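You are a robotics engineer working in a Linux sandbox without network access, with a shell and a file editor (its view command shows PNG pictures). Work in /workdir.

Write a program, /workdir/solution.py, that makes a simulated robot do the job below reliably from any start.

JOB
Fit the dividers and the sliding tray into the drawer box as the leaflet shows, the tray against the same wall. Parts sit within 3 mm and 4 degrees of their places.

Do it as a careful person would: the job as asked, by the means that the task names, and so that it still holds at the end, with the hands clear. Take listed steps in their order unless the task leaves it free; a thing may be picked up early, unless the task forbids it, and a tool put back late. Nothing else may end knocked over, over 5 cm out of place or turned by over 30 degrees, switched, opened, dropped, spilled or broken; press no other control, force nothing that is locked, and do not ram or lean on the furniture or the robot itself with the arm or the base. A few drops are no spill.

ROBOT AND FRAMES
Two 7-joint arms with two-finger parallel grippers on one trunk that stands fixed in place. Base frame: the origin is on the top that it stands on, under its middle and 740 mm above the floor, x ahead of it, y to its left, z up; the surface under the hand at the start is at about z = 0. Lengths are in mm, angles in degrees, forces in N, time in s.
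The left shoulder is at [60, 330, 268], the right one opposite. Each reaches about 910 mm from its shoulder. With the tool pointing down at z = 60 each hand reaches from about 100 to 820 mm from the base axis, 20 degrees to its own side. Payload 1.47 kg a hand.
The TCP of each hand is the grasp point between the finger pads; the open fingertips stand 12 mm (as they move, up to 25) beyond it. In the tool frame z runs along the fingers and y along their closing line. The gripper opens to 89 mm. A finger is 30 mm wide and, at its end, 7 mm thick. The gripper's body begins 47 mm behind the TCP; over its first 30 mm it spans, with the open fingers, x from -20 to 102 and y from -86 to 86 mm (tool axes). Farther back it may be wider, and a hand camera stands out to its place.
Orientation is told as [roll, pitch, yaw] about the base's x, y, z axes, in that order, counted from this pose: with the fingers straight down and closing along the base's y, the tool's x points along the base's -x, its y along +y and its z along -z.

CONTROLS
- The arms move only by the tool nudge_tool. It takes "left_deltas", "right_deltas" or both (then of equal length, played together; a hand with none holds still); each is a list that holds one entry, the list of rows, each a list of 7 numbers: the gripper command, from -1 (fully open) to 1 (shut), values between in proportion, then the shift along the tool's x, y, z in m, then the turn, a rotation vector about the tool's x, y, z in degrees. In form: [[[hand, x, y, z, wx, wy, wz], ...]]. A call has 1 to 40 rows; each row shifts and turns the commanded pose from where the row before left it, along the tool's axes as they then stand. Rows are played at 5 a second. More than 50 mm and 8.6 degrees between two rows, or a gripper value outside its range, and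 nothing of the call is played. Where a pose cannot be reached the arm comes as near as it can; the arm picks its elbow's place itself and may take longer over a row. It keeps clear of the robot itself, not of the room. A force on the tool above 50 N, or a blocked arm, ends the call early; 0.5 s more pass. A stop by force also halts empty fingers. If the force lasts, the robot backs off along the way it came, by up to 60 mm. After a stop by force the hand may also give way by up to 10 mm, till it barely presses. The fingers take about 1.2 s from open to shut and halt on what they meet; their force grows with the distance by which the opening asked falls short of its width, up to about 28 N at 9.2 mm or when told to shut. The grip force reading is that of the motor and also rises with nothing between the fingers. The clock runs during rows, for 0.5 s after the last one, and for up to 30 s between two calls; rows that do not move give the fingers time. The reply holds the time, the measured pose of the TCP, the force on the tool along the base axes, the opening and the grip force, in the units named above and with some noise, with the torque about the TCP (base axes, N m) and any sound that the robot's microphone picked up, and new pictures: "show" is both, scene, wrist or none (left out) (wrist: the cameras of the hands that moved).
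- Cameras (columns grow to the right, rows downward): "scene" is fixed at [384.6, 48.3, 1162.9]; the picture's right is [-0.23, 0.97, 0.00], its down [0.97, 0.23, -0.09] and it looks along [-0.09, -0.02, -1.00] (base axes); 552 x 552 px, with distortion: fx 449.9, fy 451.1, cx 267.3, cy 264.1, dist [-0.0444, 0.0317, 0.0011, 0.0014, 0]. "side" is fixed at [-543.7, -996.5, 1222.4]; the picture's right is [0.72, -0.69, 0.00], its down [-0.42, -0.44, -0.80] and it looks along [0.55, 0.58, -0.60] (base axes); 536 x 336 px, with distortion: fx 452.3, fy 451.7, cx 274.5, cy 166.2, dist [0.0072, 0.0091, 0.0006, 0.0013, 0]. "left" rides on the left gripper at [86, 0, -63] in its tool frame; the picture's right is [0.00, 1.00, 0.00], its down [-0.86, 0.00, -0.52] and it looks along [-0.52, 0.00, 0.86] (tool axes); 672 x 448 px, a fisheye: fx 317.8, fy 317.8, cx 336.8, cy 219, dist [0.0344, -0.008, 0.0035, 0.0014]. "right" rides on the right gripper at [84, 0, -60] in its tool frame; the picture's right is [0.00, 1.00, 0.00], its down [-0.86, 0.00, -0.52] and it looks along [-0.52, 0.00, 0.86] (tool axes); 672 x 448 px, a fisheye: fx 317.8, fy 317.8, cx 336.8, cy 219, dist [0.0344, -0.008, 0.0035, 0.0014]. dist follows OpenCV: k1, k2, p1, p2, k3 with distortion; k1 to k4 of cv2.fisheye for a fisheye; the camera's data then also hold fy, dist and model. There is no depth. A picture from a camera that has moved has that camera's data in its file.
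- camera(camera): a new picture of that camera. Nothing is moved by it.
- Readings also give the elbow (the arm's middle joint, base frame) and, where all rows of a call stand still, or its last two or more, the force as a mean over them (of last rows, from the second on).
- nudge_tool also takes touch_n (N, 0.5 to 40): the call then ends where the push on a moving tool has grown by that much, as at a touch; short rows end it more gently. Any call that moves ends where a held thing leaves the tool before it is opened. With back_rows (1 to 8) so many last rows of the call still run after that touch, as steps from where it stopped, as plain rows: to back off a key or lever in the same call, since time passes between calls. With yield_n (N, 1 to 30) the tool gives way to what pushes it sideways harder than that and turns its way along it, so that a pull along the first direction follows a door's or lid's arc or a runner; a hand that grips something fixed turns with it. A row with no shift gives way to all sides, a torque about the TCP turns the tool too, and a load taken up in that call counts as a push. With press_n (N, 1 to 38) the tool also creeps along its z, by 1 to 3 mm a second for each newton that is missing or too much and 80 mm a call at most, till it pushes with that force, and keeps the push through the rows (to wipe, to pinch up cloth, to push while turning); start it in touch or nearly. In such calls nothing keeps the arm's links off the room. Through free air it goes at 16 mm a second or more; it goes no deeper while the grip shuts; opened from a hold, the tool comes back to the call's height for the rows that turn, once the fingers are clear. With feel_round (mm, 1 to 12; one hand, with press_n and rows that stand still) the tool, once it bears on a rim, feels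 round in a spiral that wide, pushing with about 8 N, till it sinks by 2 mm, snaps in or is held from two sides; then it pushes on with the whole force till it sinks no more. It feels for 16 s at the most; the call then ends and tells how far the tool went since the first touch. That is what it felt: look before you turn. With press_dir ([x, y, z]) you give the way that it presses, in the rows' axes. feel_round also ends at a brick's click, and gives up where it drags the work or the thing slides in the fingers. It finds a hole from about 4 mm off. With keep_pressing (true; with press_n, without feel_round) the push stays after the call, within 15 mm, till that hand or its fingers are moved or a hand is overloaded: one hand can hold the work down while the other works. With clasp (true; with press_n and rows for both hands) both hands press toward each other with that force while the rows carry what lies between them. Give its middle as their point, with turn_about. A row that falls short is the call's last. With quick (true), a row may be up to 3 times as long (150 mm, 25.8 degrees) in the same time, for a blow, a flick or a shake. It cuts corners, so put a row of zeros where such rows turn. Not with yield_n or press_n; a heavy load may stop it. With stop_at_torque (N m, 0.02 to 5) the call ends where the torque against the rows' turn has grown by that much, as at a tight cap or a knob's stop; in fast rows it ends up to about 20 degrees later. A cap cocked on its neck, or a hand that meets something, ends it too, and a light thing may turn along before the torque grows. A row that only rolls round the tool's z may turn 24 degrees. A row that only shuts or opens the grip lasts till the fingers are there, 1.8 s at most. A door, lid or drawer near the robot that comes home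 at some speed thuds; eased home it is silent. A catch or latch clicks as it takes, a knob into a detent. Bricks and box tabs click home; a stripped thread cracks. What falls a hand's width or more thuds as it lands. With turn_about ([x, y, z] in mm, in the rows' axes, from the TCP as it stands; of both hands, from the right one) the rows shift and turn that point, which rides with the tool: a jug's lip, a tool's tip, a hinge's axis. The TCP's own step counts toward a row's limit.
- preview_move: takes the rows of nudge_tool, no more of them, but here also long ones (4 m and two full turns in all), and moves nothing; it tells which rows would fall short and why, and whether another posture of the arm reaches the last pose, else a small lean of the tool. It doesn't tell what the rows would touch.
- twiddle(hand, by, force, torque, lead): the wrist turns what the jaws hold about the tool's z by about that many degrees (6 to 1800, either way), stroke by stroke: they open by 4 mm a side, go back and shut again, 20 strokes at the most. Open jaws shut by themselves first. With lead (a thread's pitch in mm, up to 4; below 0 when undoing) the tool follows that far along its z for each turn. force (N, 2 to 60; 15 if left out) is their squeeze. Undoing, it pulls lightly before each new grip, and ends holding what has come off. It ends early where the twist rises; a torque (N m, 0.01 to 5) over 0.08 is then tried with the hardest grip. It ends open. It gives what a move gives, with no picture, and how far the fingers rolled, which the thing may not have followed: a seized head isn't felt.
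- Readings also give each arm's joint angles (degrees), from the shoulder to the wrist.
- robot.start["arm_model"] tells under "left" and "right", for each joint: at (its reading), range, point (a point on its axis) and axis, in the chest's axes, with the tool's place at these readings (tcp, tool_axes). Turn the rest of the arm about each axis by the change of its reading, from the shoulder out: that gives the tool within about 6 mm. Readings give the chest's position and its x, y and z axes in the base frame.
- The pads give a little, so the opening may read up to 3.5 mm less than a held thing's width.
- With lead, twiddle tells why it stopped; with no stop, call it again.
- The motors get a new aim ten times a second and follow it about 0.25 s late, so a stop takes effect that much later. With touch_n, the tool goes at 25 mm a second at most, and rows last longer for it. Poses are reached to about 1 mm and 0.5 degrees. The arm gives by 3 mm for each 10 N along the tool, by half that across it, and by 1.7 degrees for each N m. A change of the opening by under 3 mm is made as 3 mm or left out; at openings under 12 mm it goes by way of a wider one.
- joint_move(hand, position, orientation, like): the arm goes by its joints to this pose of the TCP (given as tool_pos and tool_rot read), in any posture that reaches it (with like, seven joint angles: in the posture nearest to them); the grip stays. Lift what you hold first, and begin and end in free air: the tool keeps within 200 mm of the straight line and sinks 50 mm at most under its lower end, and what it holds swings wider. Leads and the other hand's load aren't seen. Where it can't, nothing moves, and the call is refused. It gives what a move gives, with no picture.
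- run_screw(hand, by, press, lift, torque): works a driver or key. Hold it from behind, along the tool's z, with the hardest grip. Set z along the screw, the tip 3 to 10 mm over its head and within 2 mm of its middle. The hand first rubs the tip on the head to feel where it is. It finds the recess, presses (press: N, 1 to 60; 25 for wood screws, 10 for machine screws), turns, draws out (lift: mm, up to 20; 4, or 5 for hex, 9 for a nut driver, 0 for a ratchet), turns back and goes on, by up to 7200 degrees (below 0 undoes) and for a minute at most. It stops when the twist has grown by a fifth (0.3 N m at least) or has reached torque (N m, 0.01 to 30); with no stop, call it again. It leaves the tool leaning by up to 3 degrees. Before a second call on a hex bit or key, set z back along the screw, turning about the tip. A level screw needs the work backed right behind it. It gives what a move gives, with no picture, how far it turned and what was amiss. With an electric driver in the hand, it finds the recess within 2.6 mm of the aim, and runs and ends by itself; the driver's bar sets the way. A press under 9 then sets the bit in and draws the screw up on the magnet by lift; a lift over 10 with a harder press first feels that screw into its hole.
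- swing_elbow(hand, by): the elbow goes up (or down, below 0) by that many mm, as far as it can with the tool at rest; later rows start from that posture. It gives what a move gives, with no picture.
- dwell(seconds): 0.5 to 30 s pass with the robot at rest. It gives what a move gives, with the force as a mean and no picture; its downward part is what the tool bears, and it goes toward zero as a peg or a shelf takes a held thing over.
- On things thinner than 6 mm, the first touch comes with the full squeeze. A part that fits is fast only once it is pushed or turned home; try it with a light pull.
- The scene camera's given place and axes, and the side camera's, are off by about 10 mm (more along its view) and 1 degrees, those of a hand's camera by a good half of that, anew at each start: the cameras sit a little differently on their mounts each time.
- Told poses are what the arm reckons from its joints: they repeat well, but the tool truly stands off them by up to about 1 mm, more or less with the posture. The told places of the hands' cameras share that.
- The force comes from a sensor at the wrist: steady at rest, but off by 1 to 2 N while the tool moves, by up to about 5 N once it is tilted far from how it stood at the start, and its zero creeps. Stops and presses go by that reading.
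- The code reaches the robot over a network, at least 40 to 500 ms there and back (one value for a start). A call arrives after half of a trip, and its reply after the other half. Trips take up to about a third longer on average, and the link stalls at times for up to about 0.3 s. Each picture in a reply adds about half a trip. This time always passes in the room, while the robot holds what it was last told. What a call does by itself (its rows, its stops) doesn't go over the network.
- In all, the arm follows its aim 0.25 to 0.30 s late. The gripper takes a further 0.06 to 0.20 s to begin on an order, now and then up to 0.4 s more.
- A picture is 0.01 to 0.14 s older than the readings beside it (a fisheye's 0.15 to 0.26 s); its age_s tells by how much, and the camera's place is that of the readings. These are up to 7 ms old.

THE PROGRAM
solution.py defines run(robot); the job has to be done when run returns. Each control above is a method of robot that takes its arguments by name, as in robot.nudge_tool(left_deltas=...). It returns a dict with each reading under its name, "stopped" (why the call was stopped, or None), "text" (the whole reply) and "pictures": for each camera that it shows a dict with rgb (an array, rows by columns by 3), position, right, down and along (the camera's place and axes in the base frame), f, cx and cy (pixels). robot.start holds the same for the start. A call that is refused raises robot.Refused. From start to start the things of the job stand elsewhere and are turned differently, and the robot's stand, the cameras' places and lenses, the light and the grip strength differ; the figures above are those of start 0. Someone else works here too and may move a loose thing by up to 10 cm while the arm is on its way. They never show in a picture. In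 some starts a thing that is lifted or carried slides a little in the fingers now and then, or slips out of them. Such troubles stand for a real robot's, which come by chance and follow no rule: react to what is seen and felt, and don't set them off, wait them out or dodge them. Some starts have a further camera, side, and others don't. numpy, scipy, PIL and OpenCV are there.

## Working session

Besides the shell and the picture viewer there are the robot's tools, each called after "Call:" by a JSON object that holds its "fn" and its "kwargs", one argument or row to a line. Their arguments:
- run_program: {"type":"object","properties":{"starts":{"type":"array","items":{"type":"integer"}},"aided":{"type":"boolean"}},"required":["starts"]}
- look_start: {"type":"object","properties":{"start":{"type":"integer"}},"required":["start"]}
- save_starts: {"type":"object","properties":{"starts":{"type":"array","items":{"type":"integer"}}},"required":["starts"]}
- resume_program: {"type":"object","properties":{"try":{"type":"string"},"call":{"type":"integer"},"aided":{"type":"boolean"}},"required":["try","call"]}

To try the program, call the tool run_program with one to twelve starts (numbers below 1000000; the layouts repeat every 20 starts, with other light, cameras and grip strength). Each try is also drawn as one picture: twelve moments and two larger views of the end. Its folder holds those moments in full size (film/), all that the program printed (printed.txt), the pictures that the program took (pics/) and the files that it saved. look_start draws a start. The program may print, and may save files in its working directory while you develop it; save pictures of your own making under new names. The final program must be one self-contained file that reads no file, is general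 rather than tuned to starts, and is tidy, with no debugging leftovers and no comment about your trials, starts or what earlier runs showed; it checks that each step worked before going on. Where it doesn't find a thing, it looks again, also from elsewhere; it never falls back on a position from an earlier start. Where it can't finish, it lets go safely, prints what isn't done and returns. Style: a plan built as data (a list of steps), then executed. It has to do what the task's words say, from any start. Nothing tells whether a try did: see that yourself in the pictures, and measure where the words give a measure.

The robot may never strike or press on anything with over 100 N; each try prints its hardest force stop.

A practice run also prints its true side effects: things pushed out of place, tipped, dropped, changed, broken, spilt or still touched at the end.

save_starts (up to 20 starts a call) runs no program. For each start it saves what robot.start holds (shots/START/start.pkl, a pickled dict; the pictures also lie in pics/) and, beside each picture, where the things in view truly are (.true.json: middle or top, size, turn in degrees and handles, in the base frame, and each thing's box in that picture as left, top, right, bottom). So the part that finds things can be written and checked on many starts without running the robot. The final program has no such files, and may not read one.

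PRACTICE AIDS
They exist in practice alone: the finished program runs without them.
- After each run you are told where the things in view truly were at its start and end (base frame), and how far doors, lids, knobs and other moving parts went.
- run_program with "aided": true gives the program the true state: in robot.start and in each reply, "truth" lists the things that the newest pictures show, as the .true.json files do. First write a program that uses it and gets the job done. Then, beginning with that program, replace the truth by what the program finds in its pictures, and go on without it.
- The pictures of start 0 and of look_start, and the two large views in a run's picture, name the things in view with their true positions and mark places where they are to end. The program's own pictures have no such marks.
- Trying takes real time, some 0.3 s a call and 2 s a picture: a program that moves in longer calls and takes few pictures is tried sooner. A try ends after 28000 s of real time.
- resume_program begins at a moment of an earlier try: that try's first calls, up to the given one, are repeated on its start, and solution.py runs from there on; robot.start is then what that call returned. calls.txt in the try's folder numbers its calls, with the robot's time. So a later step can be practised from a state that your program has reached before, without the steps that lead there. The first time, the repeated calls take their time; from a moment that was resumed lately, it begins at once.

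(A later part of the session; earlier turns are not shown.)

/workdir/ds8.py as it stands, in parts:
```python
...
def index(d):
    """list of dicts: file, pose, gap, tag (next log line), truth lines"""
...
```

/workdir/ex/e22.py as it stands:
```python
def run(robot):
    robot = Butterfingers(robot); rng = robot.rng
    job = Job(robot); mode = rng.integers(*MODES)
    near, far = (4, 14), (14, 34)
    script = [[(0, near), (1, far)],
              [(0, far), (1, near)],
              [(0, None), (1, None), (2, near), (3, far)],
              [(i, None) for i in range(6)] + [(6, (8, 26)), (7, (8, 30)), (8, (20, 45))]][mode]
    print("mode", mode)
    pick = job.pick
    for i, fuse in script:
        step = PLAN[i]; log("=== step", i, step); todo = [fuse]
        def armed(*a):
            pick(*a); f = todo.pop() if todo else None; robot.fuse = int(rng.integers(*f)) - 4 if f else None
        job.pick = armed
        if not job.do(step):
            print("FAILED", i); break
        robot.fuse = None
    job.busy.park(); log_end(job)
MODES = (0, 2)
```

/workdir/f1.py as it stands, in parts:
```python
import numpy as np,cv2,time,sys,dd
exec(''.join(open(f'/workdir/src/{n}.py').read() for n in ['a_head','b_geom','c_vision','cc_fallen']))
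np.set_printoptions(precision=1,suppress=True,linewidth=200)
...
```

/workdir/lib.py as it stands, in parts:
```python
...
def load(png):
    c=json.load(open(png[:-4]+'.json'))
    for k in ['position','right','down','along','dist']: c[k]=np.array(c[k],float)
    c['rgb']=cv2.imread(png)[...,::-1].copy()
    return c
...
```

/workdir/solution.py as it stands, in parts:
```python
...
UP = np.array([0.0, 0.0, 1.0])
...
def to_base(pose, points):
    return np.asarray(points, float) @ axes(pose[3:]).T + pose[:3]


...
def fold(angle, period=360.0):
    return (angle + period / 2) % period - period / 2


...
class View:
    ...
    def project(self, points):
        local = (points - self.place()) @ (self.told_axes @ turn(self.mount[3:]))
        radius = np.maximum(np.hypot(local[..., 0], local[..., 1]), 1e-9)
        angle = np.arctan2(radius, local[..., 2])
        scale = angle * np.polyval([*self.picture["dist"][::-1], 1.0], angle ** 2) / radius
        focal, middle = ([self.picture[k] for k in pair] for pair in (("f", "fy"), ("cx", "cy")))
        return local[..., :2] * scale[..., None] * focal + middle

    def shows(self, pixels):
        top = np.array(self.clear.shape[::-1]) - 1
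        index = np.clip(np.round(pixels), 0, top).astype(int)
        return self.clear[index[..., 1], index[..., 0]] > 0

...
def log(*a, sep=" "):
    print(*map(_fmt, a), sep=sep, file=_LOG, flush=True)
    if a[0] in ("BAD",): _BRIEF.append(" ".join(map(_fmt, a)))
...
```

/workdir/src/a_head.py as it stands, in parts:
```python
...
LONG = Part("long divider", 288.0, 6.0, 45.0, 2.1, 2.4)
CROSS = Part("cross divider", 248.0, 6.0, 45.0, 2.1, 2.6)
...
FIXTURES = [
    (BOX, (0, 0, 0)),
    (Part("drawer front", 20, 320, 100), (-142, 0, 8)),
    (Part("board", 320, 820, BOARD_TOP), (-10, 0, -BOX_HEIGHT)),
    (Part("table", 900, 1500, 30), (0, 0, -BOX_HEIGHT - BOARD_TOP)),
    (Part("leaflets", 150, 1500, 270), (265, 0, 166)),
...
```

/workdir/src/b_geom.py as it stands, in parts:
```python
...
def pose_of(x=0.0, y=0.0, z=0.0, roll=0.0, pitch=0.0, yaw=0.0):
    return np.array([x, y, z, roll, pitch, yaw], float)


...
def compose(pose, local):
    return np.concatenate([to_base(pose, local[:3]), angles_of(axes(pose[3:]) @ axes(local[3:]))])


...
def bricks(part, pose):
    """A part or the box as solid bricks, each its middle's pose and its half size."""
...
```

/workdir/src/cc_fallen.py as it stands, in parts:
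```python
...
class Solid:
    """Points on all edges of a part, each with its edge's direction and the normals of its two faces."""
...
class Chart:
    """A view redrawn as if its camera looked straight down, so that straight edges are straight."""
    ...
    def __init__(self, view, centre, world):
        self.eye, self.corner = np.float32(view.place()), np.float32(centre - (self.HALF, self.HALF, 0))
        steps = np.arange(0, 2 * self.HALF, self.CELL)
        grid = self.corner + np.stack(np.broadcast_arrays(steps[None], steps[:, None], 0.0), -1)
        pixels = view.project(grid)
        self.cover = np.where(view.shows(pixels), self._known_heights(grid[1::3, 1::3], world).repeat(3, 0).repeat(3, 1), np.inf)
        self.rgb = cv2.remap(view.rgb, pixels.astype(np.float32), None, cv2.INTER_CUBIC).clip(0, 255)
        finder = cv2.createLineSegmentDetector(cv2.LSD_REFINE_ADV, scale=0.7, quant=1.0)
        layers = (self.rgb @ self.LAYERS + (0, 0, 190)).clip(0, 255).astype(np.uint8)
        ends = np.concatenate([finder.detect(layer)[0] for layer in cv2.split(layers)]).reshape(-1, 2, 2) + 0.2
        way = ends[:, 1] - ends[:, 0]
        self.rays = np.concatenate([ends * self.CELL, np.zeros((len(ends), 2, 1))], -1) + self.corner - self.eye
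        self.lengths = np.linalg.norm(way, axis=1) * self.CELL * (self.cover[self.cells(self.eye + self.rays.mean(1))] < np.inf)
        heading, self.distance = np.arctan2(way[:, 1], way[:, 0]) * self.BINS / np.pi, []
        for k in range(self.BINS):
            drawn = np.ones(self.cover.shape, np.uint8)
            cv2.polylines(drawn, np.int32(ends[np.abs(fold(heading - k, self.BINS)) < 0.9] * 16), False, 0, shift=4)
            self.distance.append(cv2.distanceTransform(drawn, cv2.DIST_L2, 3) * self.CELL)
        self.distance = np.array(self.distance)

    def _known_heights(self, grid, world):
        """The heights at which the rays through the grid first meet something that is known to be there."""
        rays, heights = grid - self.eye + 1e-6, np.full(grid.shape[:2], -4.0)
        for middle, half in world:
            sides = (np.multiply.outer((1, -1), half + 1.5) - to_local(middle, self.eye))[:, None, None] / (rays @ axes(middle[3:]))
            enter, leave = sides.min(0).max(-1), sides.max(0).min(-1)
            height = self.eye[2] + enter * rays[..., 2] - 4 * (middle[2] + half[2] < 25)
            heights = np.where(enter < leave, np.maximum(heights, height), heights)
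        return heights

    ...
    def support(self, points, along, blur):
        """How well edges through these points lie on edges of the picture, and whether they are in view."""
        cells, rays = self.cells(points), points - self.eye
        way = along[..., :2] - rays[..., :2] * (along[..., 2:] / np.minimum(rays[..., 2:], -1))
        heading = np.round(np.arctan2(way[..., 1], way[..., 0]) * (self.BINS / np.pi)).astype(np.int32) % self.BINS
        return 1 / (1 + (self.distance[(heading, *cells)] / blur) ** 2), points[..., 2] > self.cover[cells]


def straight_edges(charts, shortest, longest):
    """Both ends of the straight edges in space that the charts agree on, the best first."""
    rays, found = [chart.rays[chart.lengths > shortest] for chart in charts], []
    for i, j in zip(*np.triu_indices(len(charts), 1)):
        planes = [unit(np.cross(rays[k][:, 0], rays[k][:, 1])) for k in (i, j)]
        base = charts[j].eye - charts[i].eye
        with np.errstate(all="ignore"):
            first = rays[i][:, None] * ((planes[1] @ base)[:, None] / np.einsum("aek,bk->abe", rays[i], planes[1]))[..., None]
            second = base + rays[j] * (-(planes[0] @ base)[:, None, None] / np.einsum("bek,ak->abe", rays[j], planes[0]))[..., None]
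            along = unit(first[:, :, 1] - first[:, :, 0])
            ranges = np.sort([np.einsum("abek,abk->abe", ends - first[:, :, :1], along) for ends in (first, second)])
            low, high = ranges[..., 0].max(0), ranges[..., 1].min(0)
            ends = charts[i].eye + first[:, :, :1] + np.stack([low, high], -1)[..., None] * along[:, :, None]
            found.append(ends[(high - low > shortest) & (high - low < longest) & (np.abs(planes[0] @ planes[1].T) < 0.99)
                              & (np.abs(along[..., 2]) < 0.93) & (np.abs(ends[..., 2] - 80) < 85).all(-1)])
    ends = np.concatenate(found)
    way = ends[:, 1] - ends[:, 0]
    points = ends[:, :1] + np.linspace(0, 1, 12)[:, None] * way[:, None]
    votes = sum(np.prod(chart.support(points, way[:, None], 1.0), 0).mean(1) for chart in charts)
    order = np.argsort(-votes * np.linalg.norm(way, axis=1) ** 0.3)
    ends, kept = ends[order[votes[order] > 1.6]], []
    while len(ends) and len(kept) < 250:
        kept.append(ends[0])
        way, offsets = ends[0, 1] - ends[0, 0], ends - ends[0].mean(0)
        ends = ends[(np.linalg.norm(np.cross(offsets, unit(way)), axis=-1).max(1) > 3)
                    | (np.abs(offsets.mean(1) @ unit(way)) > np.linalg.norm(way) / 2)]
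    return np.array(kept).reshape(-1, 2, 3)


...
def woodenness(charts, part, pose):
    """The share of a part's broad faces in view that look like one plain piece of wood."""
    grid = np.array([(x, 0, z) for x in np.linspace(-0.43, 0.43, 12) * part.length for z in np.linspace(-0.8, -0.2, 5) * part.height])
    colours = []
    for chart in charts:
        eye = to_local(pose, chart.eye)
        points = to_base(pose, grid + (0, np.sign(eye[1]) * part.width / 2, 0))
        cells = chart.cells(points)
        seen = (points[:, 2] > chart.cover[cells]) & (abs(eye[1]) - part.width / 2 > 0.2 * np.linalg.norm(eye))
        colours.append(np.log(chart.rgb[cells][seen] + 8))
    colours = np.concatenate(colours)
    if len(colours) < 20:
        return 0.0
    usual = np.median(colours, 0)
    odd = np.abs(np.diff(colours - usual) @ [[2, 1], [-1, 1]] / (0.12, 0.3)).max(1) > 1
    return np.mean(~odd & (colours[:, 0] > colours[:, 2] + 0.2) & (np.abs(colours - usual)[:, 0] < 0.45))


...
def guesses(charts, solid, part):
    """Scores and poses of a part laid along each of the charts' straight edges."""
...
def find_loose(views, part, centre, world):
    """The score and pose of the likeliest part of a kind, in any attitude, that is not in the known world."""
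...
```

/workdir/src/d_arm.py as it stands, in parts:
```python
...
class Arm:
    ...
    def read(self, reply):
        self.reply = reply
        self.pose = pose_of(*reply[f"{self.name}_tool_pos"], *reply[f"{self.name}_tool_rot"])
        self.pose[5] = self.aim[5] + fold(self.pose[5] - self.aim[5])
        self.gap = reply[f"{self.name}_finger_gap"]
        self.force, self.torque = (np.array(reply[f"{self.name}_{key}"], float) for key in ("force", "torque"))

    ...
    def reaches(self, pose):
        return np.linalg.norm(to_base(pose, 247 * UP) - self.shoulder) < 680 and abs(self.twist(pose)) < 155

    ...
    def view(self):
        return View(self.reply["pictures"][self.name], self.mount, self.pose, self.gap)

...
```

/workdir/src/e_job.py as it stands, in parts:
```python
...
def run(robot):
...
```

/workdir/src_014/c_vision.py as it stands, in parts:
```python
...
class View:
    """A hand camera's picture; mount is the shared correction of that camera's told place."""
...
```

```bash
cd /workdir; cat > f5.py <<'E'
from f1 import *
import lib,resource,json
mount=np.array([-0.11,-2.28,5.31,-0.15,0.28,-0.06])
hands=[[330.47,250.34,267,0,0,90],[360.47,289.94,266,0,0,180],[435.47,210.74,265,0,0,180],[435.47,369.14,264,0,0,180],[400.47,329.54,264,0,0,270]]
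views=[View(lib.load(f'runs/016_start149/pics/{105+i}_left.png'),mount,np.array(h,float),88.4) for i,h in enumerate(hands)]
box=pose_of(381.4,24.79,104)
world=[b for part,place in FIXTURES for b in bricks(part,compose(box,pose_of(*place)))]
for y in (221,257,329,365): world+=bricks(CROSS,pose_of(371,y,57))
t=time.time()
charts=[Chart(v,np.array([370,290,50.]),world) for v in views]; print(time.time()-t,[(c.lengths>30).sum() for c in charts],resource.getrusage(0).ru_maxrss/1e3)
print(find_loose(views,LONG,np.array([370.47,289.94,23]),world),time.time()-t,resource.getrusage(0).ru_maxrss/1e3)
E
OMP_NUM_THREADS=1 python3 f5.py; ls -la runs/016_start149 runs/016_start151 --time-style=full-iso; ls -la --time-style=full-iso runs/016_start149/pics | tail -n 4
```

```text
1.8080248832702637 [np.int64(210), np.int64(199), np.int64(218), np.int64(202), np.int64(206)] 578.236
(np.float64(0.7396075723558385), array([370.6, 290.1,  23.9, 124.2,  -0.2,  -0. ])) 11.414177179336548 937.096
runs/016_start149:
total 1492
drwxr-xr-x  4 agent agent    4096 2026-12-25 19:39:14.630500968 +0000 .
drwxr-xr-x 90 agent agent    4096 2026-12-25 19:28:52.634474734 +0000 ..
-rw-r--r--  1 agent agent    1780 1970-01-01 00:00:00.000000000 +0000 calls.txt
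drwxr-xr-x  2 agent agent    4096 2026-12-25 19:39:14.602500967 +0000 film
-rw-r--r--  1 agent agent 1405150 1970-01-01 00:00:00.000000000 +0000 film.png
-rw-r--r--  1 agent agent   18371 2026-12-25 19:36:35.314494249 +0000 log.txt
drwxr-xr-x  2 agent agent    4096 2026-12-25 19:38:44.390499693 +0000 pics
-rw-r--r--  1 agent agent     107 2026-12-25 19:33:46.021123155 +0000 printed.txt
-rw-r--r--  1 agent agent   67013 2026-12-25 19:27:44.769574698 +0000 solution.py

runs/016_start151:
total 1400
drwxr-xr-x  4 agent agent    4096 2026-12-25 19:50:26.810529320 +0000 .
drwxr-xr-x 90 agent agent    4096 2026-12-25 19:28:52.634474734 +0000 ..
-rw-r--r--  1 agent agent    4300 1970-01-01 00:00:00.000000000 +0000 calls.txt
drwxr-xr-x  2 agent agent    4096 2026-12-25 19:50:26.723304922 +0000 film
-rw-r--r--  1 agent agent 1288795 1970-01-01 00:00:00.000000000 +0000 film.png
-rw-r--r--  1 agent agent   39395 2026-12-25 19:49:33.410527068 +0000 log.txt
drwxr-xr-x  2 agent agent    4096 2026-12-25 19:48:17.078523848 +0000 pics
-rw-r--r--  1 agent agent     120 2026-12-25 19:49:33.414527068 +0000 printed.txt
-rw-r--r--  1 agent agent   67013 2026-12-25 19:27:28.502562642 +0000 solution.py
-rw-r--r-- 1 agent agent    270 1970-01-01 00:00:00.000000000 +0000 108_left.json
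-rw-r--r-- 1 agent agent 424288 1970-01-01 00:00:00.000000000 +0000 108_left.png
-rw-r--r-- 1 agent agent    270 1970-01-01 00:00:00.000000000 +0000 109_left.json
-rw-r--r-- 1 agent agent 403757 1970-01-01 00:00:00.000000000 +0000 109_left.png
```

```bash
free -m; cat /sys/fs/cgroup/memory.max /sys/fs/cgroup/memory.peak /sys/fs/cgroup/memory.events 2>/dev/null; cat /sys/fs/cgroup/memory/memory.limit_in_bytes /sys/fs/cgroup/memory/memory.max_usage_in_bytes /sys/fs/cgroup/memory/memory.oom_control 2>/dev/null; dmesg 2>/dev/null | tail -5; ulimit -a | head -20
```

```text
               total        used        free      shared  buff/cache   available
Mem:            3984         332        3466          13         414        3652
Swap:              0           0           0
9223372036854771712
4008235008
oom_kill_disable 0
under_oom 0
oom_kill 0
real-time non-blocking time  (microseconds, -R) unlimited
core file size              (blocks, -c) 0
data seg size               (kbytes, -d) unlimited
scheduling priority                 (-e) 0
file size                   (blocks, -f) unlimited
pending signals                     (-i) 15873
max locked memory           (kbytes, -l) 8192
max memory size             (kbytes, -m) unlimited
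open files                          (-n) 20000
pipe size                (512 bytes, -p) 8
POSIX message queues         (bytes, -q) 819200
real-time priority                  (-r) 0
stack size                  (kbytes, -s) 8192
cpu time                   (seconds, -t) unlimited
max user processes                  (-u) 15873
virtual memory              (kbytes, -v) unlimited
file locks                          (-x) unlimited
```

```bash
cd /workdir; cp -r src src_016; git -C /workdir status >/dev/null 2>&1; mv src/cc_fallen.py src/d_loose.py; mv src/cg_grips.py src/e_grips.py; mv src/d_arm.py src/f_arm.py; mv src/e_job.py src/g_job.py
cat > exp.py <<'E'
import sys,glob
src=''.join(open(f).read() for f in sorted(glob.glob('/workdir/src/*.py')))
open('/workdir/solution.py','w').write(src+open(sys.argv[1]).read())
E
sed -i "s/'cc_fallen'/'d_loose'/" f1.py
python3 - <<'E'
import re
p='/workdir/src/d_loose.py'; s=open(p).read()
old=s[s.index("        steps = np.arange(0, 2 * self.HALF, self.CELL)"):s.index("        way = ends[:, 1] - ends[:, 0]\n        self.rays")]
new='''        steps = np.arange(self.CELL, 2 * self.HALF, 3 * self.CELL)
        grid = self.corner + np.stack(np.broadcast_arrays(steps[None], steps[:, None], 0.0), -1)
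        pixels = np.float32(view.project(grid))
        self.cover = np.float32(np.where(view.shows(pixels), self._known_heights(grid, world), np.inf)).repeat(3, 0).repeat(3, 1)
        self.rgb = cv2.remap(view.rgb, cv2.resize(pixels, None, fx=3, fy=3), None, cv2.INTER_CUBIC).clip(0, 255)
        finder = cv2.createLineSegmentDetector(cv2.LSD_REFINE_ADV, scale=0.7, quant=1.0)
        layers = (self.rgb @ self.LAYERS + np.float32([0, 0, 190])).clip(0, 255).astype(np.uint8)
        ends = np.concatenate([finder.detect(layer)[0] for layer in cv2.split(layers)]).reshape(-1, 2, 2) + 0.2
        self.rgb = self.rgb.round().astype(np.uint8)
'''
s=s.replace(old,new)
old=s[s.index("        heading, self.distance ="):s.index("    def _known_heights")]
new='''        heading = np.arctan2(way[:, 1], way[:, 0]) * self.BINS / np.pi
        self.distance = np.empty((self.BINS, *self.cover.shape), np.uint8)  # to an edge of each heading, in 0.1 mm
        for k in range(self.BINS):
            drawn = np.ones(self.cover.shape, np.uint8)
            cv2.polylines(drawn, np.int32(ends[np.abs(fold(heading - k, self.BINS)) < 0.9] * 16), False, 0, shift=4)
            self.distance[k] = cv2.convertScaleAbs(cv2.distanceTransform(drawn, cv2.DIST_L2, 3), alpha=10 * self.CELL)

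'''
s=s.replace(old,new)
s=s.replace("(self.distance[(heading, *cells)] / blur) ** 2)","(self.distance[(heading, *cells)] * np.float32(0.1 / blur)) ** 2)")
s=s.replace("np.log(chart.rgb[cells][seen] + 8)","np.log(chart.rgb[cells][seen] + 8.0)")
old=s[s.index("            found.append(ends[(high - low"):s.index("    while len(ends) and len(kept)")]
new='''            ends = ends[(high - low > shortest) & (high - low < longest) & (np.abs(planes[0] @ planes[1].T) < 0.99)
                        & (np.abs(along[..., 2]) < 0.93) & (np.abs(ends[..., 2] - 80) < 85).all(-1)]
        way = ends[:, 1:] - ends[:, :1]
        points = ends[:, :1] + np.linspace(0, 1, 12)[:, None] * way
        votes = sum(np.prod(chart.support(points, way, 1.0), 0).mean(1) for chart in charts)
        found.append(ends[votes > 1.6])
        weights.append((votes * np.linalg.norm(way[:, 0], axis=1) ** 0.3)[votes > 1.6])
    ends, kept = np.concatenate(found)[np.argsort(-np.concatenate(weights))], []
'''
s=s.replace(old,new)
s=s.replace("rays, found = [chart.rays[chart.lengths > shortest] for chart in charts], []","rays, found, weights = [chart.rays[chart.lengths > shortest] for chart in charts], [], []")
open(p,'w').write(s)
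p='/workdir/src/f_arm.py'; s=open(p).read()
s=s.replace("return np.linalg.norm(to_base(pose, 247 * UP) - self.shoulder) < 680 and","return 200 < np.linalg.norm(to_base(pose, 247 * UP) - self.shoulder) < 680 and")
open(p,'w').write(s)
E
OMP_NUM_THREADS=1 python3 f5.py; python3 -c "
from f1 import *
import resource; print(resource.getrusage(0).ru_maxrss/1e3)"
```

```text
1.2797234058380127 [np.int64(207), np.int64(202), np.int64(221), np.int64(203), np.int64(205)] 269.296
(np.float64(0.7395635859309682), array([370.6, 290.1,  23.9, 124.3,  -0.2,  -0. ])) 10.575472116470337 451.016
83.084
```

```bash
cd /workdir; cat > f6.py <<'E'
from f1 import *
import lib,resource,tracemalloc,cProfile,pstats
mount=np.array([-0.11,-2.28,5.31,-0.15,0.28,-0.06])
hands=[[330.47,250.34,267,0,0,90],[360.47,289.94,266,0,0,180],[435.47,210.74,265,0,0,180],[435.47,369.14,264,0,0,180],[400.47,329.54,264,0,0,270]]
R=lambda s:print(s,resource.getrusage(0).ru_maxrss/1e3)
views=[View(lib.load(f'runs/016_start149/pics/{105+i}_left.png'),mount,np.array(h,float),88.4) for i,h in enumerate(hands)]
R('views')
box=pose_of(381.4,24.79,104)
world=[b for part,place in FIXTURES for b in bricks(part,compose(box,pose_of(*place)))]
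for y in (221,257,329,365): world+=bricks(CROSS,pose_of(371,y,57))
charts=[]
for v in views: charts.append(Chart(v,np.array([370,290,50.]),world)); R('chart')
e=straight_edges(charts,30,300); R('edges')
g=list(guesses(charts,Solid(LONG),LONG)); R('guess')
del charts
cProfile.run("find_loose(views,LONG,np.array([370.47,289.94,23]),world)",'/tmp/prof'); pstats.Stats('/tmp/prof').sort_stats('cumtime').print_stats(12)
E
OMP_NUM_THREADS=1 python3 f6.py | cut -c1-150 | grep -v '^$'
```

```text
views 126.948
chart 183.592
chart 200.16
chart 235.072
chart 250.764
chart 269.644
edges 363.996
guess 365.66
Fri Dec 25 19:58:14 2026    /tmp/prof
         399660 function calls (397348 primitive calls) in 9.886 seconds
   Ordered by: cumulative time
   List reduced from 225 to 12 due to restriction <12>
   ncalls  tottime  percall  cumtime  percall filename:lineno(function)
        1    0.000    0.000    9.886    9.886 {built-in method builtins.exec}
        1    0.000    0.000    9.886    9.886 <string>:1(<module>)
        1    0.001    0.001    9.886    9.886 <string>:560(find_loose)
     1272    0.563    0.000    7.151    0.006 <string>:485(backing)
   2311/1    0.002    0.000    6.821    6.821 {built-in method builtins.sorted}
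      751    0.037    0.000    6.821    0.009 <string>:531(guesses)
     6410    4.324    0.001    6.500    0.001 <string>:448(support)
     6495    2.067    0.000    2.141    0.000 <string>:442(cells)
        5    0.031    0.006    1.870    0.374 <string>:411(__init__)
       16    0.013    0.001    1.161    0.073 <string>:516(polish)
       15    0.990    0.066    0.990    0.066 {method 'detect' of 'cv2.LineSegmentDetector' objects}
    27093    0.741    0.000    0.741    0.000 {method 'reduce' of 'numpy.ufunc' objects}
```

```bash
cd /workdir; python3 - <<'E'
p='/workdir/src/d_loose.py'; s=open(p).read()
old=s[s.index("        way = ends[:, 1:] - ends[:, :1]\n"):s.index("    ends, kept = np.concatenate(found)")]
new='''        for some in np.array_split(np.float32(ends), 8):
            way = some[:, 1:] - some[:, :1]
            points = some[:, :1] + np.linspace(0, 1, 12, dtype=np.float32)[:, None] * way
            votes = sum(np.prod(chart.support(points, way, 1.0), 0).mean(1) for chart in charts)
            found.append(some[votes > 1.6])
            weights.append((votes * np.linalg.norm(way[:, 0], axis=1) ** 0.3)[votes > 1.6])
'''
s=s.replace(old,new)
s=s.replace("ends, kept = np.concatenate(found)[np.argsort","ends, kept = np.concatenate(found, dtype=float)[np.argsort")
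open(p,'w').write(s)
E
OMP_NUM_THREADS=1 python3 f5.py; sed -i 's/^MODES = .*/MODES = (2, 3)/' ex/e22.py; python3 exp.py ex/e22.py
```

```text
1.378502368927002 [np.int64(207), np.int64(202), np.int64(221), np.int64(203), np.int64(205)] 269.564
(np.float64(0.7395635859309682), array([370.6, 290.1,  23.9, 124.3,  -0.2,  -0. ])) 10.707266807556152 451.484
```

Call:
{"fn": "run_program", "kwargs": {
  "starts": [154,155,156,157,158,159,160,161,162,163],
  "aided": true
}}

```text
start 154: the program ran to its end; ended at 3478 s after 807 calls; force stops 0; side effects: none; picture: runs/017_start154/film.png
truly, at the start (base frame, mm): long divider middle [371.0, 293.0, 35.0], turned 0.0 degrees; long divider middle [371.0, 401.0, 35.0], turned 0.0 degrees; cross divider middle [371.0, 221.0, 35.0], turned 0.0 degrees; cross divider middle [371.0, 257.0, 35.0], turned 0.0 degrees; cross divider middle [371.0, 329.0, 35.0], turned 0.0 degrees; cross divider middle [371.0, 365.0, 35.0], turned 0.0 degrees; sliding tray middle [371.0, -221.0, 30.0], turned -90.0 degrees; tray divider middle [301.0, -314.0, 27.0], turned 0.0 degrees; tray divider middle [441.0, -314.0, 27.0], turned 0.0 degrees; tray divider middle [371.0, -354.0, 27.0], turned 0.0 degrees; drawer box middle [371.0, 24.0, 62.0], turned -90.0 degrees; drawer kit board middle [371.0, 24.0, 13.0], turned -90.0 degrees; carton leaflet middle [676.0, 195.0, 133.0], turned 90.0 degrees; drawer leaflet middle [644.0, -305.0, 133.0], turned -89.0 degrees
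truly, at the end (base frame, mm): long divider middle [342.0, 23.0, 43.0], turned -90.0 degrees; long divider middle [422.0, 23.0, 43.0], turned -90.0 degrees; cross divider middle [382.0, -61.0, 43.0], turned 0.0 degrees; cross divider middle [382.0, -5.0, 43.0], turned 0.0 degrees; cross divider middle [371.0, 329.0, 35.0], turned 0.0 degrees; cross divider middle [371.0, 365.0, 35.0], turned 0.0 degrees; sliding tray middle [371.0, -221.0, 30.0], turned -90.0 degrees; tray divider middle [301.0, -314.0, 27.0], turned 0.0 degrees; tray divider middle [441.0, -314.0, 27.0], turned 0.0 degrees; tray divider middle [371.0, -354.0, 27.0], turned 0.0 degrees; drawer leaflet middle [644.0, -305.0, 133.0], turned -89.0 degrees
mode 2
cross divider: the part slipped out of the fingers
cross divider: the part slipped out of the fingers
cross divider: no cross divider was found
cross divider: no cross divider was found
cross divider: no cross divider was found
cross divider: no cross divider was found
cross divider: no cross divider was found
cross divider: no cross divider was found
cross divider: no cross divider was found
cross divider: no cross divider was found
cross divider: no cross divider was found
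FAILED 3

clock 3478.2

start 155: the program ran to its end; ended at 498 s after 196 calls; force stops 0; side effects: none; picture: runs/017_start155/film.png
truly, at the start (base frame, mm): long divider middle [371.0, 393.0, 35.0], turned 0.0 degrees; long divider middle [371.0, 501.0, 35.0], turned 0.0 degrees; cross divider middle [371.0, 321.0, 35.0], turned 0.0 degrees; cross divider middle [371.0, 357.0, 35.0], turned 0.0 degrees; cross divider middle [371.0, 429.0, 35.0], turned 0.0 degrees; cross divider middle [371.0, 465.0, 35.0], turned 0.0 degrees; sliding tray middle [371.0, -121.0, 30.0], turned -90.0 degrees; tray divider middle [301.0, -214.0, 27.0], turned 0.0 degrees; tray divider middle [441.0, -214.0, 27.0], turned 0.0 degrees; tray divider middle [371.0, -254.0, 27.0], turned 0.0 degrees; drawer box middle [371.0, 124.0, 62.0], turned -90.0 degrees; drawer kit board middle [371.0, 124.0, 13.0], turned -90.0 degrees; drawer leaflet middle [652.0, -172.0, 133.0], turned -93.0 degrees; carton leaflet middle [676.0, 295.0, 133.0], turned 90.0 degrees
truly, at the end (base frame, mm): long divider middle [340.0, 125.0, 43.0], turned -90.0 degrees; long divider middle [420.0, 125.0, 43.0], turned -90.0 degrees; cross divider middle [380.0, 41.0, 43.0], turned 0.0 degrees; cross divider middle [380.0, 97.0, 43.0], turned 0.0 degrees; cross divider middle [371.0, 429.0, 35.0], turned 0.0 degrees; cross divider middle [371.0, 465.0, 35.0], turned 0.0 degrees; sliding tray middle [371.0, -121.0, 30.0], turned -90.0 degrees; tray divider middle [301.0, -214.0, 27.0], turned 0.0 degrees; tray divider middle [441.0, -214.0, 27.0], turned 0.0 degrees; tray divider middle [371.0, -254.0, 27.0], turned 0.0 degrees; drawer box middle [370.0, 125.0, 62.0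], turned -90.0 degrees; drawer kit board middle [371.0, 124.0, 13.0], turned -90.0 degrees; carton leaflet middle [676.0, 295.0, 133.0], turned 90.0 degrees
mode 2
cross divider: the part slipped out of the fingers
cross divider: the part slipped out of the fingers

clock 497.5

start 156: the program ran to its end; ended at 822 s after 231 calls; force stops 0; side effects: none; picture: runs/017_start156/film.png
truly, at the start (base frame, mm): long divider middle [371.0, 293.0, 35.0], turned 0.0 degrees; long divider middle [371.0, 401.0, 35.0], turned 0.0 degrees; cross divider middle [371.0, 221.0, 35.0], turned 0.0 degrees; cross divider middle [371.0, 257.0, 35.0], turned 0.0 degrees; cross divider middle [371.0, 329.0, 35.0], turned 0.0 degrees; cross divider middle [371.0, 365.0, 35.0], turned 0.0 degrees; sliding tray middle [371.0, -221.0, 30.0], turned -90.0 degrees; tray divider middle [301.0, -314.0, 27.0], turned 0.0 degrees; tray divider middle [441.0, -314.0, 27.0], turned 0.0 degrees; tray divider middle [371.0, -354.0, 27.0], turned 0.0 degrees; drawer box middle [371.0, 24.0, 62.0], turned -90.0 degrees; drawer kit board middle [371.0, 24.0, 13.0], turned -90.0 degrees; carton leaflet middle [676.0, 195.0, 133.0], turned 90.0 degrees; drawer leaflet middle [643.0, -311.0, 133.0], turned -88.0 degrees
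truly, at the end (base frame, mm): long divider middle [339.0, 25.0, 43.0], turned -90.0 degrees; long divider middle [419.0, 25.0, 43.0], turned -90.0 degrees; cross divider middle [375.0, 213.0, 29.0], turned -2.0 degrees; cross divider middle [370.0, 257.0, 35.0], turned 0.0 degrees; cross divider middle [370.0, 329.0, 35.0], turned 0.0 degrees; cross divider middle [370.0, 365.0, 35.0], turned 0.0 degrees; sliding tray middle [370.0, -221.0, 30.0], turned -90.0 degrees; tray divider middle [300.0, -314.0, 27.0], turned 0.0 degrees; tray divider middle [440.0, -314.0, 27.0], turned 0.0 degrees; tray divider middle [370.0, -354.0, 27.0], turned 0.0 degrees; drawer leaflet middle [643.0, -311.0, 133.0], turned -88.0 degrees
mode 2
cross divider: the part slipped out of the fingers
cross divider: the cross divider could not be got hold of
cross divider: the cross divider could not be got hold of
cross divider: the cross divider could not be got hold of
cross divider: the cross divider could not be got hold of
cross divider: the cross divider could not be got hold of
cross divider: the cross divider could not be got hold of
cross divider: the cross divider could not be got hold of
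cross divider: the cross divider could not be got hold of
cross divider: the cross divider could not be got hold of
FAILED 2

clock 821.9

start 157: the program ran to its end; ended at 864 s after 241 calls; force stops 0; side effects: none; picture: runs/017_start157/film.png
truly, at the start (base frame, mm): long divider middle [371.0, 193.0, 35.0], turned 0.0 degrees; long divider middle [371.0, 301.0, 35.0], turned 0.0 degrees; cross divider middle [371.0, 121.0, 35.0], turned 0.0 degrees; cross divider middle [371.0, 157.0, 35.0], turned 0.0 degrees; cross divider middle [371.0, 229.0, 35.0], turned 0.0 degrees; cross divider middle [371.0, 265.0, 35.0], turned 0.0 degrees; sliding tray middle [327.0, -317.0, 30.0], turned 91.0 degrees; tray divider middle [301.0, -414.0, 27.0], turned 0.0 degrees; tray divider middle [441.0, -414.0, 27.0], turned 0.0 degrees; tray divider middle [371.0, -454.0, 27.0], turned 0.0 degrees; drawer box middle [371.0, -76.0, 62.0], turned -90.0 degrees; drawer leaflet middle [643.0, -358.0, 133.0], turned -89.0 degrees; drawer kit board middle [371.0, -76.0, 13.0], turned -90.0 degrees; carton leaflet middle [676.0, 95.0, 133.0], turned 90.0 degrees
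truly, at the end (base frame, mm): long divider middle [343.0, -76.0, 43.0], turned -90.0 degrees; long divider middle [423.0, -76.0, 43.0], turned -90.0 degrees; cross divider middle [375.0, 102.0, 29.0], turned 0.0 degrees; cross divider middle [371.0, 157.0, 35.0], turned 0.0 degrees; cross divider middle [371.0, 229.0, 35.0], turned 0.0 degrees; cross divider middle [371.0, 265.0, 35.0], turned 0.0 degrees; sliding tray middle [328.0, -317.0, 30.0], turned 91.0 degrees; tray divider middle [302.0, -414.0, 27.0], turned 0.0 degrees; tray divider middle [442.0, -414.0, 27.0], turned 0.0 degrees; tray divider middle [372.0, -454.0, 27.0], turned 0.0 degrees; drawer leaflet middle [643.0, -358.0, 133.0], turned -89.0 degrees
mode 2
cross divider: the part slipped out of the fingers
cross divider: the cross divider could not be got hold of
cross divider: the cross divider could not be got hold of
cross divider: the cross divider could not be got hold of
cross divider: the cross divider could not be got hold of
cross divider: the cross divider could not be got hold of
cross divider: the cross divider could not be got hold of
cross divider: the cross divider could not be got hold of
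cross divider: the cross divider could not be got hold of
cross divider: the cross divider could not be got hold of
FAILED 2

clock 863.6

start 158: the program ran to its end; ended at 3455 s after 830 calls; force stops 0; side effects: none; picture: runs/017_start158/film.png
truly, at the start (base frame, mm): long divider middle [371.0, 293.0, 35.0], turned 0.0 degrees; long divider middle [371.0, 401.0, 35.0], turned 0.0 degrees; cross divider middle [371.0, 221.0, 35.0], turned 0.0 degrees; cross divider middle [371.0, 257.0, 35.0], turned 0.0 degrees; cross divider middle [371.0, 329.0, 35.0], turned 0.0 degrees; cross divider middle [371.0, 365.0, 35.0], turned 0.0 degrees; sliding tray middle [371.0, -221.0, 30.0], turned -90.0 degrees; tray divider middle [301.0, -314.0, 27.0], turned 0.0 degrees; tray divider middle [441.0, -314.0, 27.0], turned 0.0 degrees; tray divider middle [371.0, -354.0, 27.0], turned 0.0 degrees; drawer box middle [371.0, 24.0, 62.0], turned -90.0 degrees; drawer kit board middle [371.0, 24.0, 13.0], turned -90.0 degrees; drawer leaflet middle [643.0, -303.0, 133.0], turned -90.0 degrees; carton leaflet middle [676.0, 195.0, 133.0], turned 90.0 degrees
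truly, at the end (base frame, mm): long divider middle [342.0, 24.0, 43.0], turned -90.0 degrees; long divider middle [422.0, 24.0, 43.0], turned -90.0 degrees; cross divider middle [382.0, -60.0, 43.0], turned 0.0 degrees; cross divider middle [382.0, -4.0, 43.0], turned 0.0 degrees; cross divider middle [371.0, 329.0, 35.0], turned 0.0 degrees; cross divider middle [371.0, 365.0, 35.0], turned 0.0 degrees; sliding tray middle [371.0, -221.0, 30.0], turned -90.0 degrees; tray divider middle [301.0, -314.0, 27.0], turned 0.0 degrees; tray divider middle [441.0, -314.0, 27.0], turned 0.0 degrees; tray divider middle [371.0, -354.0, 27.0], turned 0.0 degrees; drawer leaflet middle [643.0, -303.0, 133.0], turned -90.0 degrees
mode 2
cross divider: the part slipped out of the fingers
cross divider: the part slipped out of the fingers
cross divider: no cross divider was found
cross divider: no cross divider was found
cross divider: no cross divider was found
cross divider: no cross divider was found
cross divider: no cross divider was found
cross divider: no cross divider was found
cross divider: no cross divider was found
cross divider: no cross divider was found
cross divider: no cross divider was found
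FAILED 3

clock 3455.3

start 159: the program ran to its end; ended at 879 s after 249 calls; force stops 0; side effects: none; picture: runs/017_start159/film.png
truly, at the start (base frame, mm): long divider middle [371.0, 293.0, 35.0], turned 0.0 degrees; long divider middle [371.0, 401.0, 35.0], turned 0.0 degrees; cross divider middle [371.0, 221.0, 35.0], turned 0.0 degrees; cross divider middle [371.0, 257.0, 35.0], turned 0.0 degrees; cross divider middle [371.0, 329.0, 35.0], turned 0.0 degrees; cross divider middle [371.0, 365.0, 35.0], turned 0.0 degrees; sliding tray middle [371.0, -221.0, 30.0], turned -90.0 degrees; tray divider middle [301.0, -314.0, 27.0], turned 0.0 degrees; tray divider middle [441.0, -314.0, 27.0], turned 0.0 degrees; tray divider middle [371.0, -354.0, 27.0], turned 0.0 degrees; drawer leaflet middle [653.0, -283.0, 133.0], turned -89.0 degrees; drawer box middle [371.0, 24.0, 62.0], turned -90.0 degrees; drawer kit board middle [371.0, 24.0, 13.0], turned -90.0 degrees; carton leaflet middle [676.0, 195.0, 133.0], turned 90.0 degrees; label feeder middle [834.0, -155.0, 38.0], turned 90.0 degrees; contents label middle [860.0, -155.0, 75.0], turned 90.0 degrees
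truly, at the end (base frame, mm): long divider middle [341.0, 26.0, 43.0], turned -90.0 degrees; long divider middle [421.0, 26.0, 43.0], turned -90.0 degrees; cross divider middle [377.0, 201.0, 29.0], turned 1.0 degrees; cross divider middle [371.0, 257.0, 35.0], turned 0.0 degrees; cross divider middle [371.0, 329.0, 35.0], turned 0.0 degrees; cross divider middle [371.0, 365.0, 35.0], turned 0.0 degrees; sliding tray middle [371.0, -221.0, 30.0], turned -90.0 degrees; tray divider middle [301.0, -314.0, 27.0], turned 0.0 degrees; tray divider middle [441.0, -314.0, 27.0], turned 0.0 degrees; tray divider middle [371.0, -354.0, 27.0], turned 0.0 degrees; drawer leaflet middle [653.0, -283.0, 133.0], turned -89.0 degrees
mode 2
long divider: the part slipped out of the fingers
cross divider: the part slipped out of the fingers
cross divider: the cross divider could not be got hold of
cross divider: the cross divider could not be got hold of
cross divider: the cross divider could not be got hold of
cross divider: the cross divider could not be got hold of
cross divider: the cross divider could not be got hold of
cross divider: the cross divider could not be got hold of
cross divider: the cross divider could not be got hold of
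cross divider: the cross divider could not be got hold of
cross divider: the cross divider could not be got hold of
FAILED 2

clock 878.5

start 160: the program ran to its end; ended at 3394 s after 813 calls; force stops 0; side effects: none; picture: runs/017_start160/film.png
truly, at the start (base frame, mm): long divider middle [371.0, 393.0, 35.0], turned 0.0 degrees; long divider middle [371.0, 501.0, 35.0], turned 0.0 degrees; cross divider middle [371.0, 321.0, 35.0], turned 0.0 degrees; cross divider middle [371.0, 357.0, 35.0], turned 0.0 degrees; cross divider middle [371.0, 429.0, 35.0], turned 0.0 degrees; cross divider middle [371.0, 465.0, 35.0], turned 0.0 degrees; sliding tray middle [371.0, -121.0, 30.0], turned -90.0 degrees; tray divider middle [301.0, -214.0, 27.0], turned 0.0 degrees; tray divider middle [441.0, -214.0, 27.0], turned 0.0 degrees; tray divider middle [371.0, -254.0, 27.0], turned 0.0 degrees; drawer box middle [371.0, 124.0, 62.0], turned -90.0 degrees; drawer kit board middle [371.0, 124.0, 13.0], turned -90.0 degrees; carton leaflet middle [676.0, 295.0, 133.0], turned 90.0 degrees
truly, at the end (base frame, mm): long divider middle [342.0, 124.0, 43.0], turned -90.0 degrees; long divider middle [422.0, 124.0, 43.0], turned -90.0 degrees; cross divider middle [383.0, 41.0, 43.0], turned -180.0 degrees; cross divider middle [382.0, 96.0, 43.0], turned 0.0 degrees; cross divider middle [371.0, 429.0, 35.0], turned 0.0 degrees; cross divider middle [371.0, 465.0, 35.0], turned 0.0 degrees; sliding tray middle [371.0, -121.0, 30.0], turned -90.0 degrees; tray divider middle [301.0, -214.0, 27.0], turned 0.0 degrees; tray divider middle [441.0, -214.0, 27.0], turned 0.0 degrees; tray divider middle [371.0, -254.0, 27.0], turned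 0.0 degrees; drawer box middle [373.0, 124.0, 62.0], turned -90.0 degrees; drawer leaflet middle [639.0, -221.0, 133.0], turned -91.0 degrees; drawer kit board middle [371.0, 124.0, 13.0], turned -90.0 degrees; carton leaflet middle [676.0, 295.0, 133.0], turned 90.0 degrees
mode 2
cross divider: the part slipped out of the fingers
cross divider: the part slipped out of the fingers
cross divider: no cross divider was found
cross divider: no cross divider was found
cross divider: no cross divider was found
cross divider: no cross divider was found
cross divider: no cross divider was found
cross divider: no cross divider was found
cross divider: no cross divider was found
cross divider: no cross divider was found
cross divider: no cross divider was found
FAILED 3

clock 3394.0

start 161: the program ran to its end; ended at 552 s after 202 calls; force stops 0; side effects: none; picture: runs/017_start161/film.png
truly, at the start (base frame, mm): long divider middle [371.0, 293.0, 35.0], turned 0.0 degrees; long divider middle [371.0, 401.0, 35.0], turned 0.0 degrees; cross divider middle [371.0, 221.0, 35.0], turned 0.0 degrees; cross divider middle [371.0, 257.0, 35.0], turned 0.0 degrees; cross divider middle [371.0, 329.0, 35.0], turned 0.0 degrees; cross divider middle [371.0, 365.0, 35.0], turned 0.0 degrees; sliding tray middle [371.0, -221.0, 30.0], turned -90.0 degrees; tray divider middle [301.0, -314.0, 27.0], turned 0.0 degrees; tray divider middle [441.0, -314.0, 27.0], turned 0.0 degrees; tray divider middle [371.0, -354.0, 27.0], turned 0.0 degrees; drawer box middle [371.0, 24.0, 62.0], turned -90.0 degrees; drawer kit board middle [371.0, 24.0, 13.0], turned -90.0 degrees; carton leaflet middle [676.0, 195.0, 133.0], turned 90.0 degrees
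truly, at the end (base frame, mm): long divider middle [341.0, 24.0, 43.0], turned -90.0 degrees; long divider middle [421.0, 23.0, 43.0], turned -90.0 degrees; cross divider middle [381.0, -61.0, 43.0], turned 0.0 degrees; cross divider middle [382.0, -5.0, 43.0], turned 0.0 degrees; cross divider middle [371.0, 329.0, 35.0], turned 0.0 degrees; cross divider middle [371.0, 365.0, 35.0], turned 0.0 degrees; sliding tray middle [371.0, -221.0, 30.0], turned -90.0 degrees; tray divider middle [301.0, -314.0, 27.0], turned 0.0 degrees; tray divider middle [441.0, -314.0, 27.0], turned 0.0 degrees; tray divider middle [371.0, -354.0, 27.0], turned 0.0 degrees; drawer leaflet middle [654.0, -298.0, 133.0], turned -91.0 degrees
mode 2
cross divider: the part slipped out of the fingers
cross divider: the part slipped out of the fingers

clock 551.3

start 162: the program ran to its end; ended at 703 s after 291 calls; force stops 0; side effects: none; picture: runs/017_start162/film.png
truly, at the start (base frame, mm): long divider middle [371.0, 343.0, 35.0], turned 0.0 degrees; long divider middle [371.0, 451.0, 35.0], turned 0.0 degrees; cross divider middle [371.0, 271.0, 35.0], turned 0.0 degrees; cross divider middle [371.0, 307.0, 35.0], turned 0.0 degrees; cross divider middle [371.0, 379.0, 35.0], turned 0.0 degrees; cross divider middle [371.0, 415.0, 35.0], turned 0.0 degrees; sliding tray middle [371.0, -171.0, 30.0], turned -90.0 degrees; tray divider middle [301.0, -264.0, 27.0], turned 0.0 degrees; tray divider middle [441.0, -264.0, 27.0], turned 0.0 degrees; tray divider middle [371.0, -304.0, 27.0], turned 0.0 degrees; drawer box middle [371.0, 74.0, 62.0], turned -90.0 degrees; drawer kit board middle [371.0, 74.0, 13.0], turned -90.0 degrees; carton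 leaflet middle [676.0, 245.0, 133.0], turned 90.0 degrees; drawer leaflet middle [656.0, -278.0, 133.0], turned -91.0 degrees
truly, at the end (base frame, mm): long divider middle [343.0, 74.0, 43.0], turned -90.0 degrees; long divider middle [423.0, 74.0, 43.0], turned -90.0 degrees; cross divider middle [382.0, -11.0, 43.0], turned 0.0 degrees; cross divider middle [383.0, 46.0, 43.0], turned -180.0 degrees; cross divider middle [371.0, 379.0, 35.0], turned 0.0 degrees; cross divider middle [371.0, 415.0, 35.0], turned 0.0 degrees; sliding tray middle [372.0, -171.0, 30.0], turned -90.0 degrees; tray divider middle [302.0, -264.0, 27.0], turned 0.0 degrees; tray divider middle [442.0, -264.0, 27.0], turned 0.0 degrees; tray divider middle [372.0, -304.0, 27.0], turned 0.0 degrees; drawer leaflet middle [656.0, -278.0, 133.0], turned -91.0 degrees
mode 2
cross divider: the part slipped out of the fingers
cross divider: the part slipped out of the fingers

clock 703.3

start 163: the program ran to its end; ended at 3450 s after 762 calls; force stops 0; side effects: none; picture: runs/017_start163/film.png
truly, at the start (base frame, mm): long divider middle [371.0, 193.0, 35.0], turned 0.0 degrees; long divider middle [371.0, 301.0, 35.0], turned 0.0 degrees; cross divider middle [371.0, 121.0, 35.0], turned 0.0 degrees; cross divider middle [371.0, 157.0, 35.0], turned 0.0 degrees; cross divider middle [371.0, 229.0, 35.0], turned 0.0 degrees; cross divider middle [371.0, 265.0, 35.0], turned 0.0 degrees; sliding tray middle [371.0, -321.0, 30.0], turned -90.0 degrees; tray divider middle [301.0, -414.0, 27.0], turned 0.0 degrees; tray divider middle [441.0, -414.0, 27.0], turned 0.0 degrees; tray divider middle [371.0, -454.0, 27.0], turned 0.0 degrees; drawer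 box middle [371.0, -76.0, 62.0], turned -90.0 degrees; drawer kit board middle [371.0, -76.0, 13.0], turned -90.0 degrees; carton leaflet middle [676.0, 95.0, 133.0], turned 90.0 degrees
truly, at the end (base frame, mm): long divider middle [341.0, -76.0, 43.0], turned -90.0 degrees; long divider middle [421.0, -76.0, 43.0], turned -90.0 degrees; cross divider middle [381.0, -160.0, 43.0], turned 0.0 degrees; cross divider middle [381.0, -104.0, 43.0], turned 0.0 degrees; cross divider middle [371.0, 229.0, 35.0], turned 0.0 degrees; cross divider middle [371.0, 265.0, 35.0], turned 0.0 degrees; sliding tray middle [371.0, -321.0, 30.0], turned -90.0 degrees; tray divider middle [301.0, -414.0, 27.0], turned 0.0 degrees; tray divider middle [441.0, -414.0, 27.0], turned 0.0 degrees; tray divider middle [371.0, -454.0, 27.0], turned 0.0 degrees; drawer leaflet middle [648.0, -406.0, 133.0], turned -88.0 degrees
mode 2
cross divider: the part slipped out of the fingers
cross divider: the part slipped out of the fingers
cross divider: no cross divider was found
cross divider: no cross divider was found
cross divider: no cross divider was found
cross divider: no cross divider was found
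cross divider: no cross divider was found
cross divider: no cross divider was found
cross divider: no cross divider was found
cross divider: no cross divider was found
cross divider: no cross divider was found
FAILED 3

clock 3449.5
```

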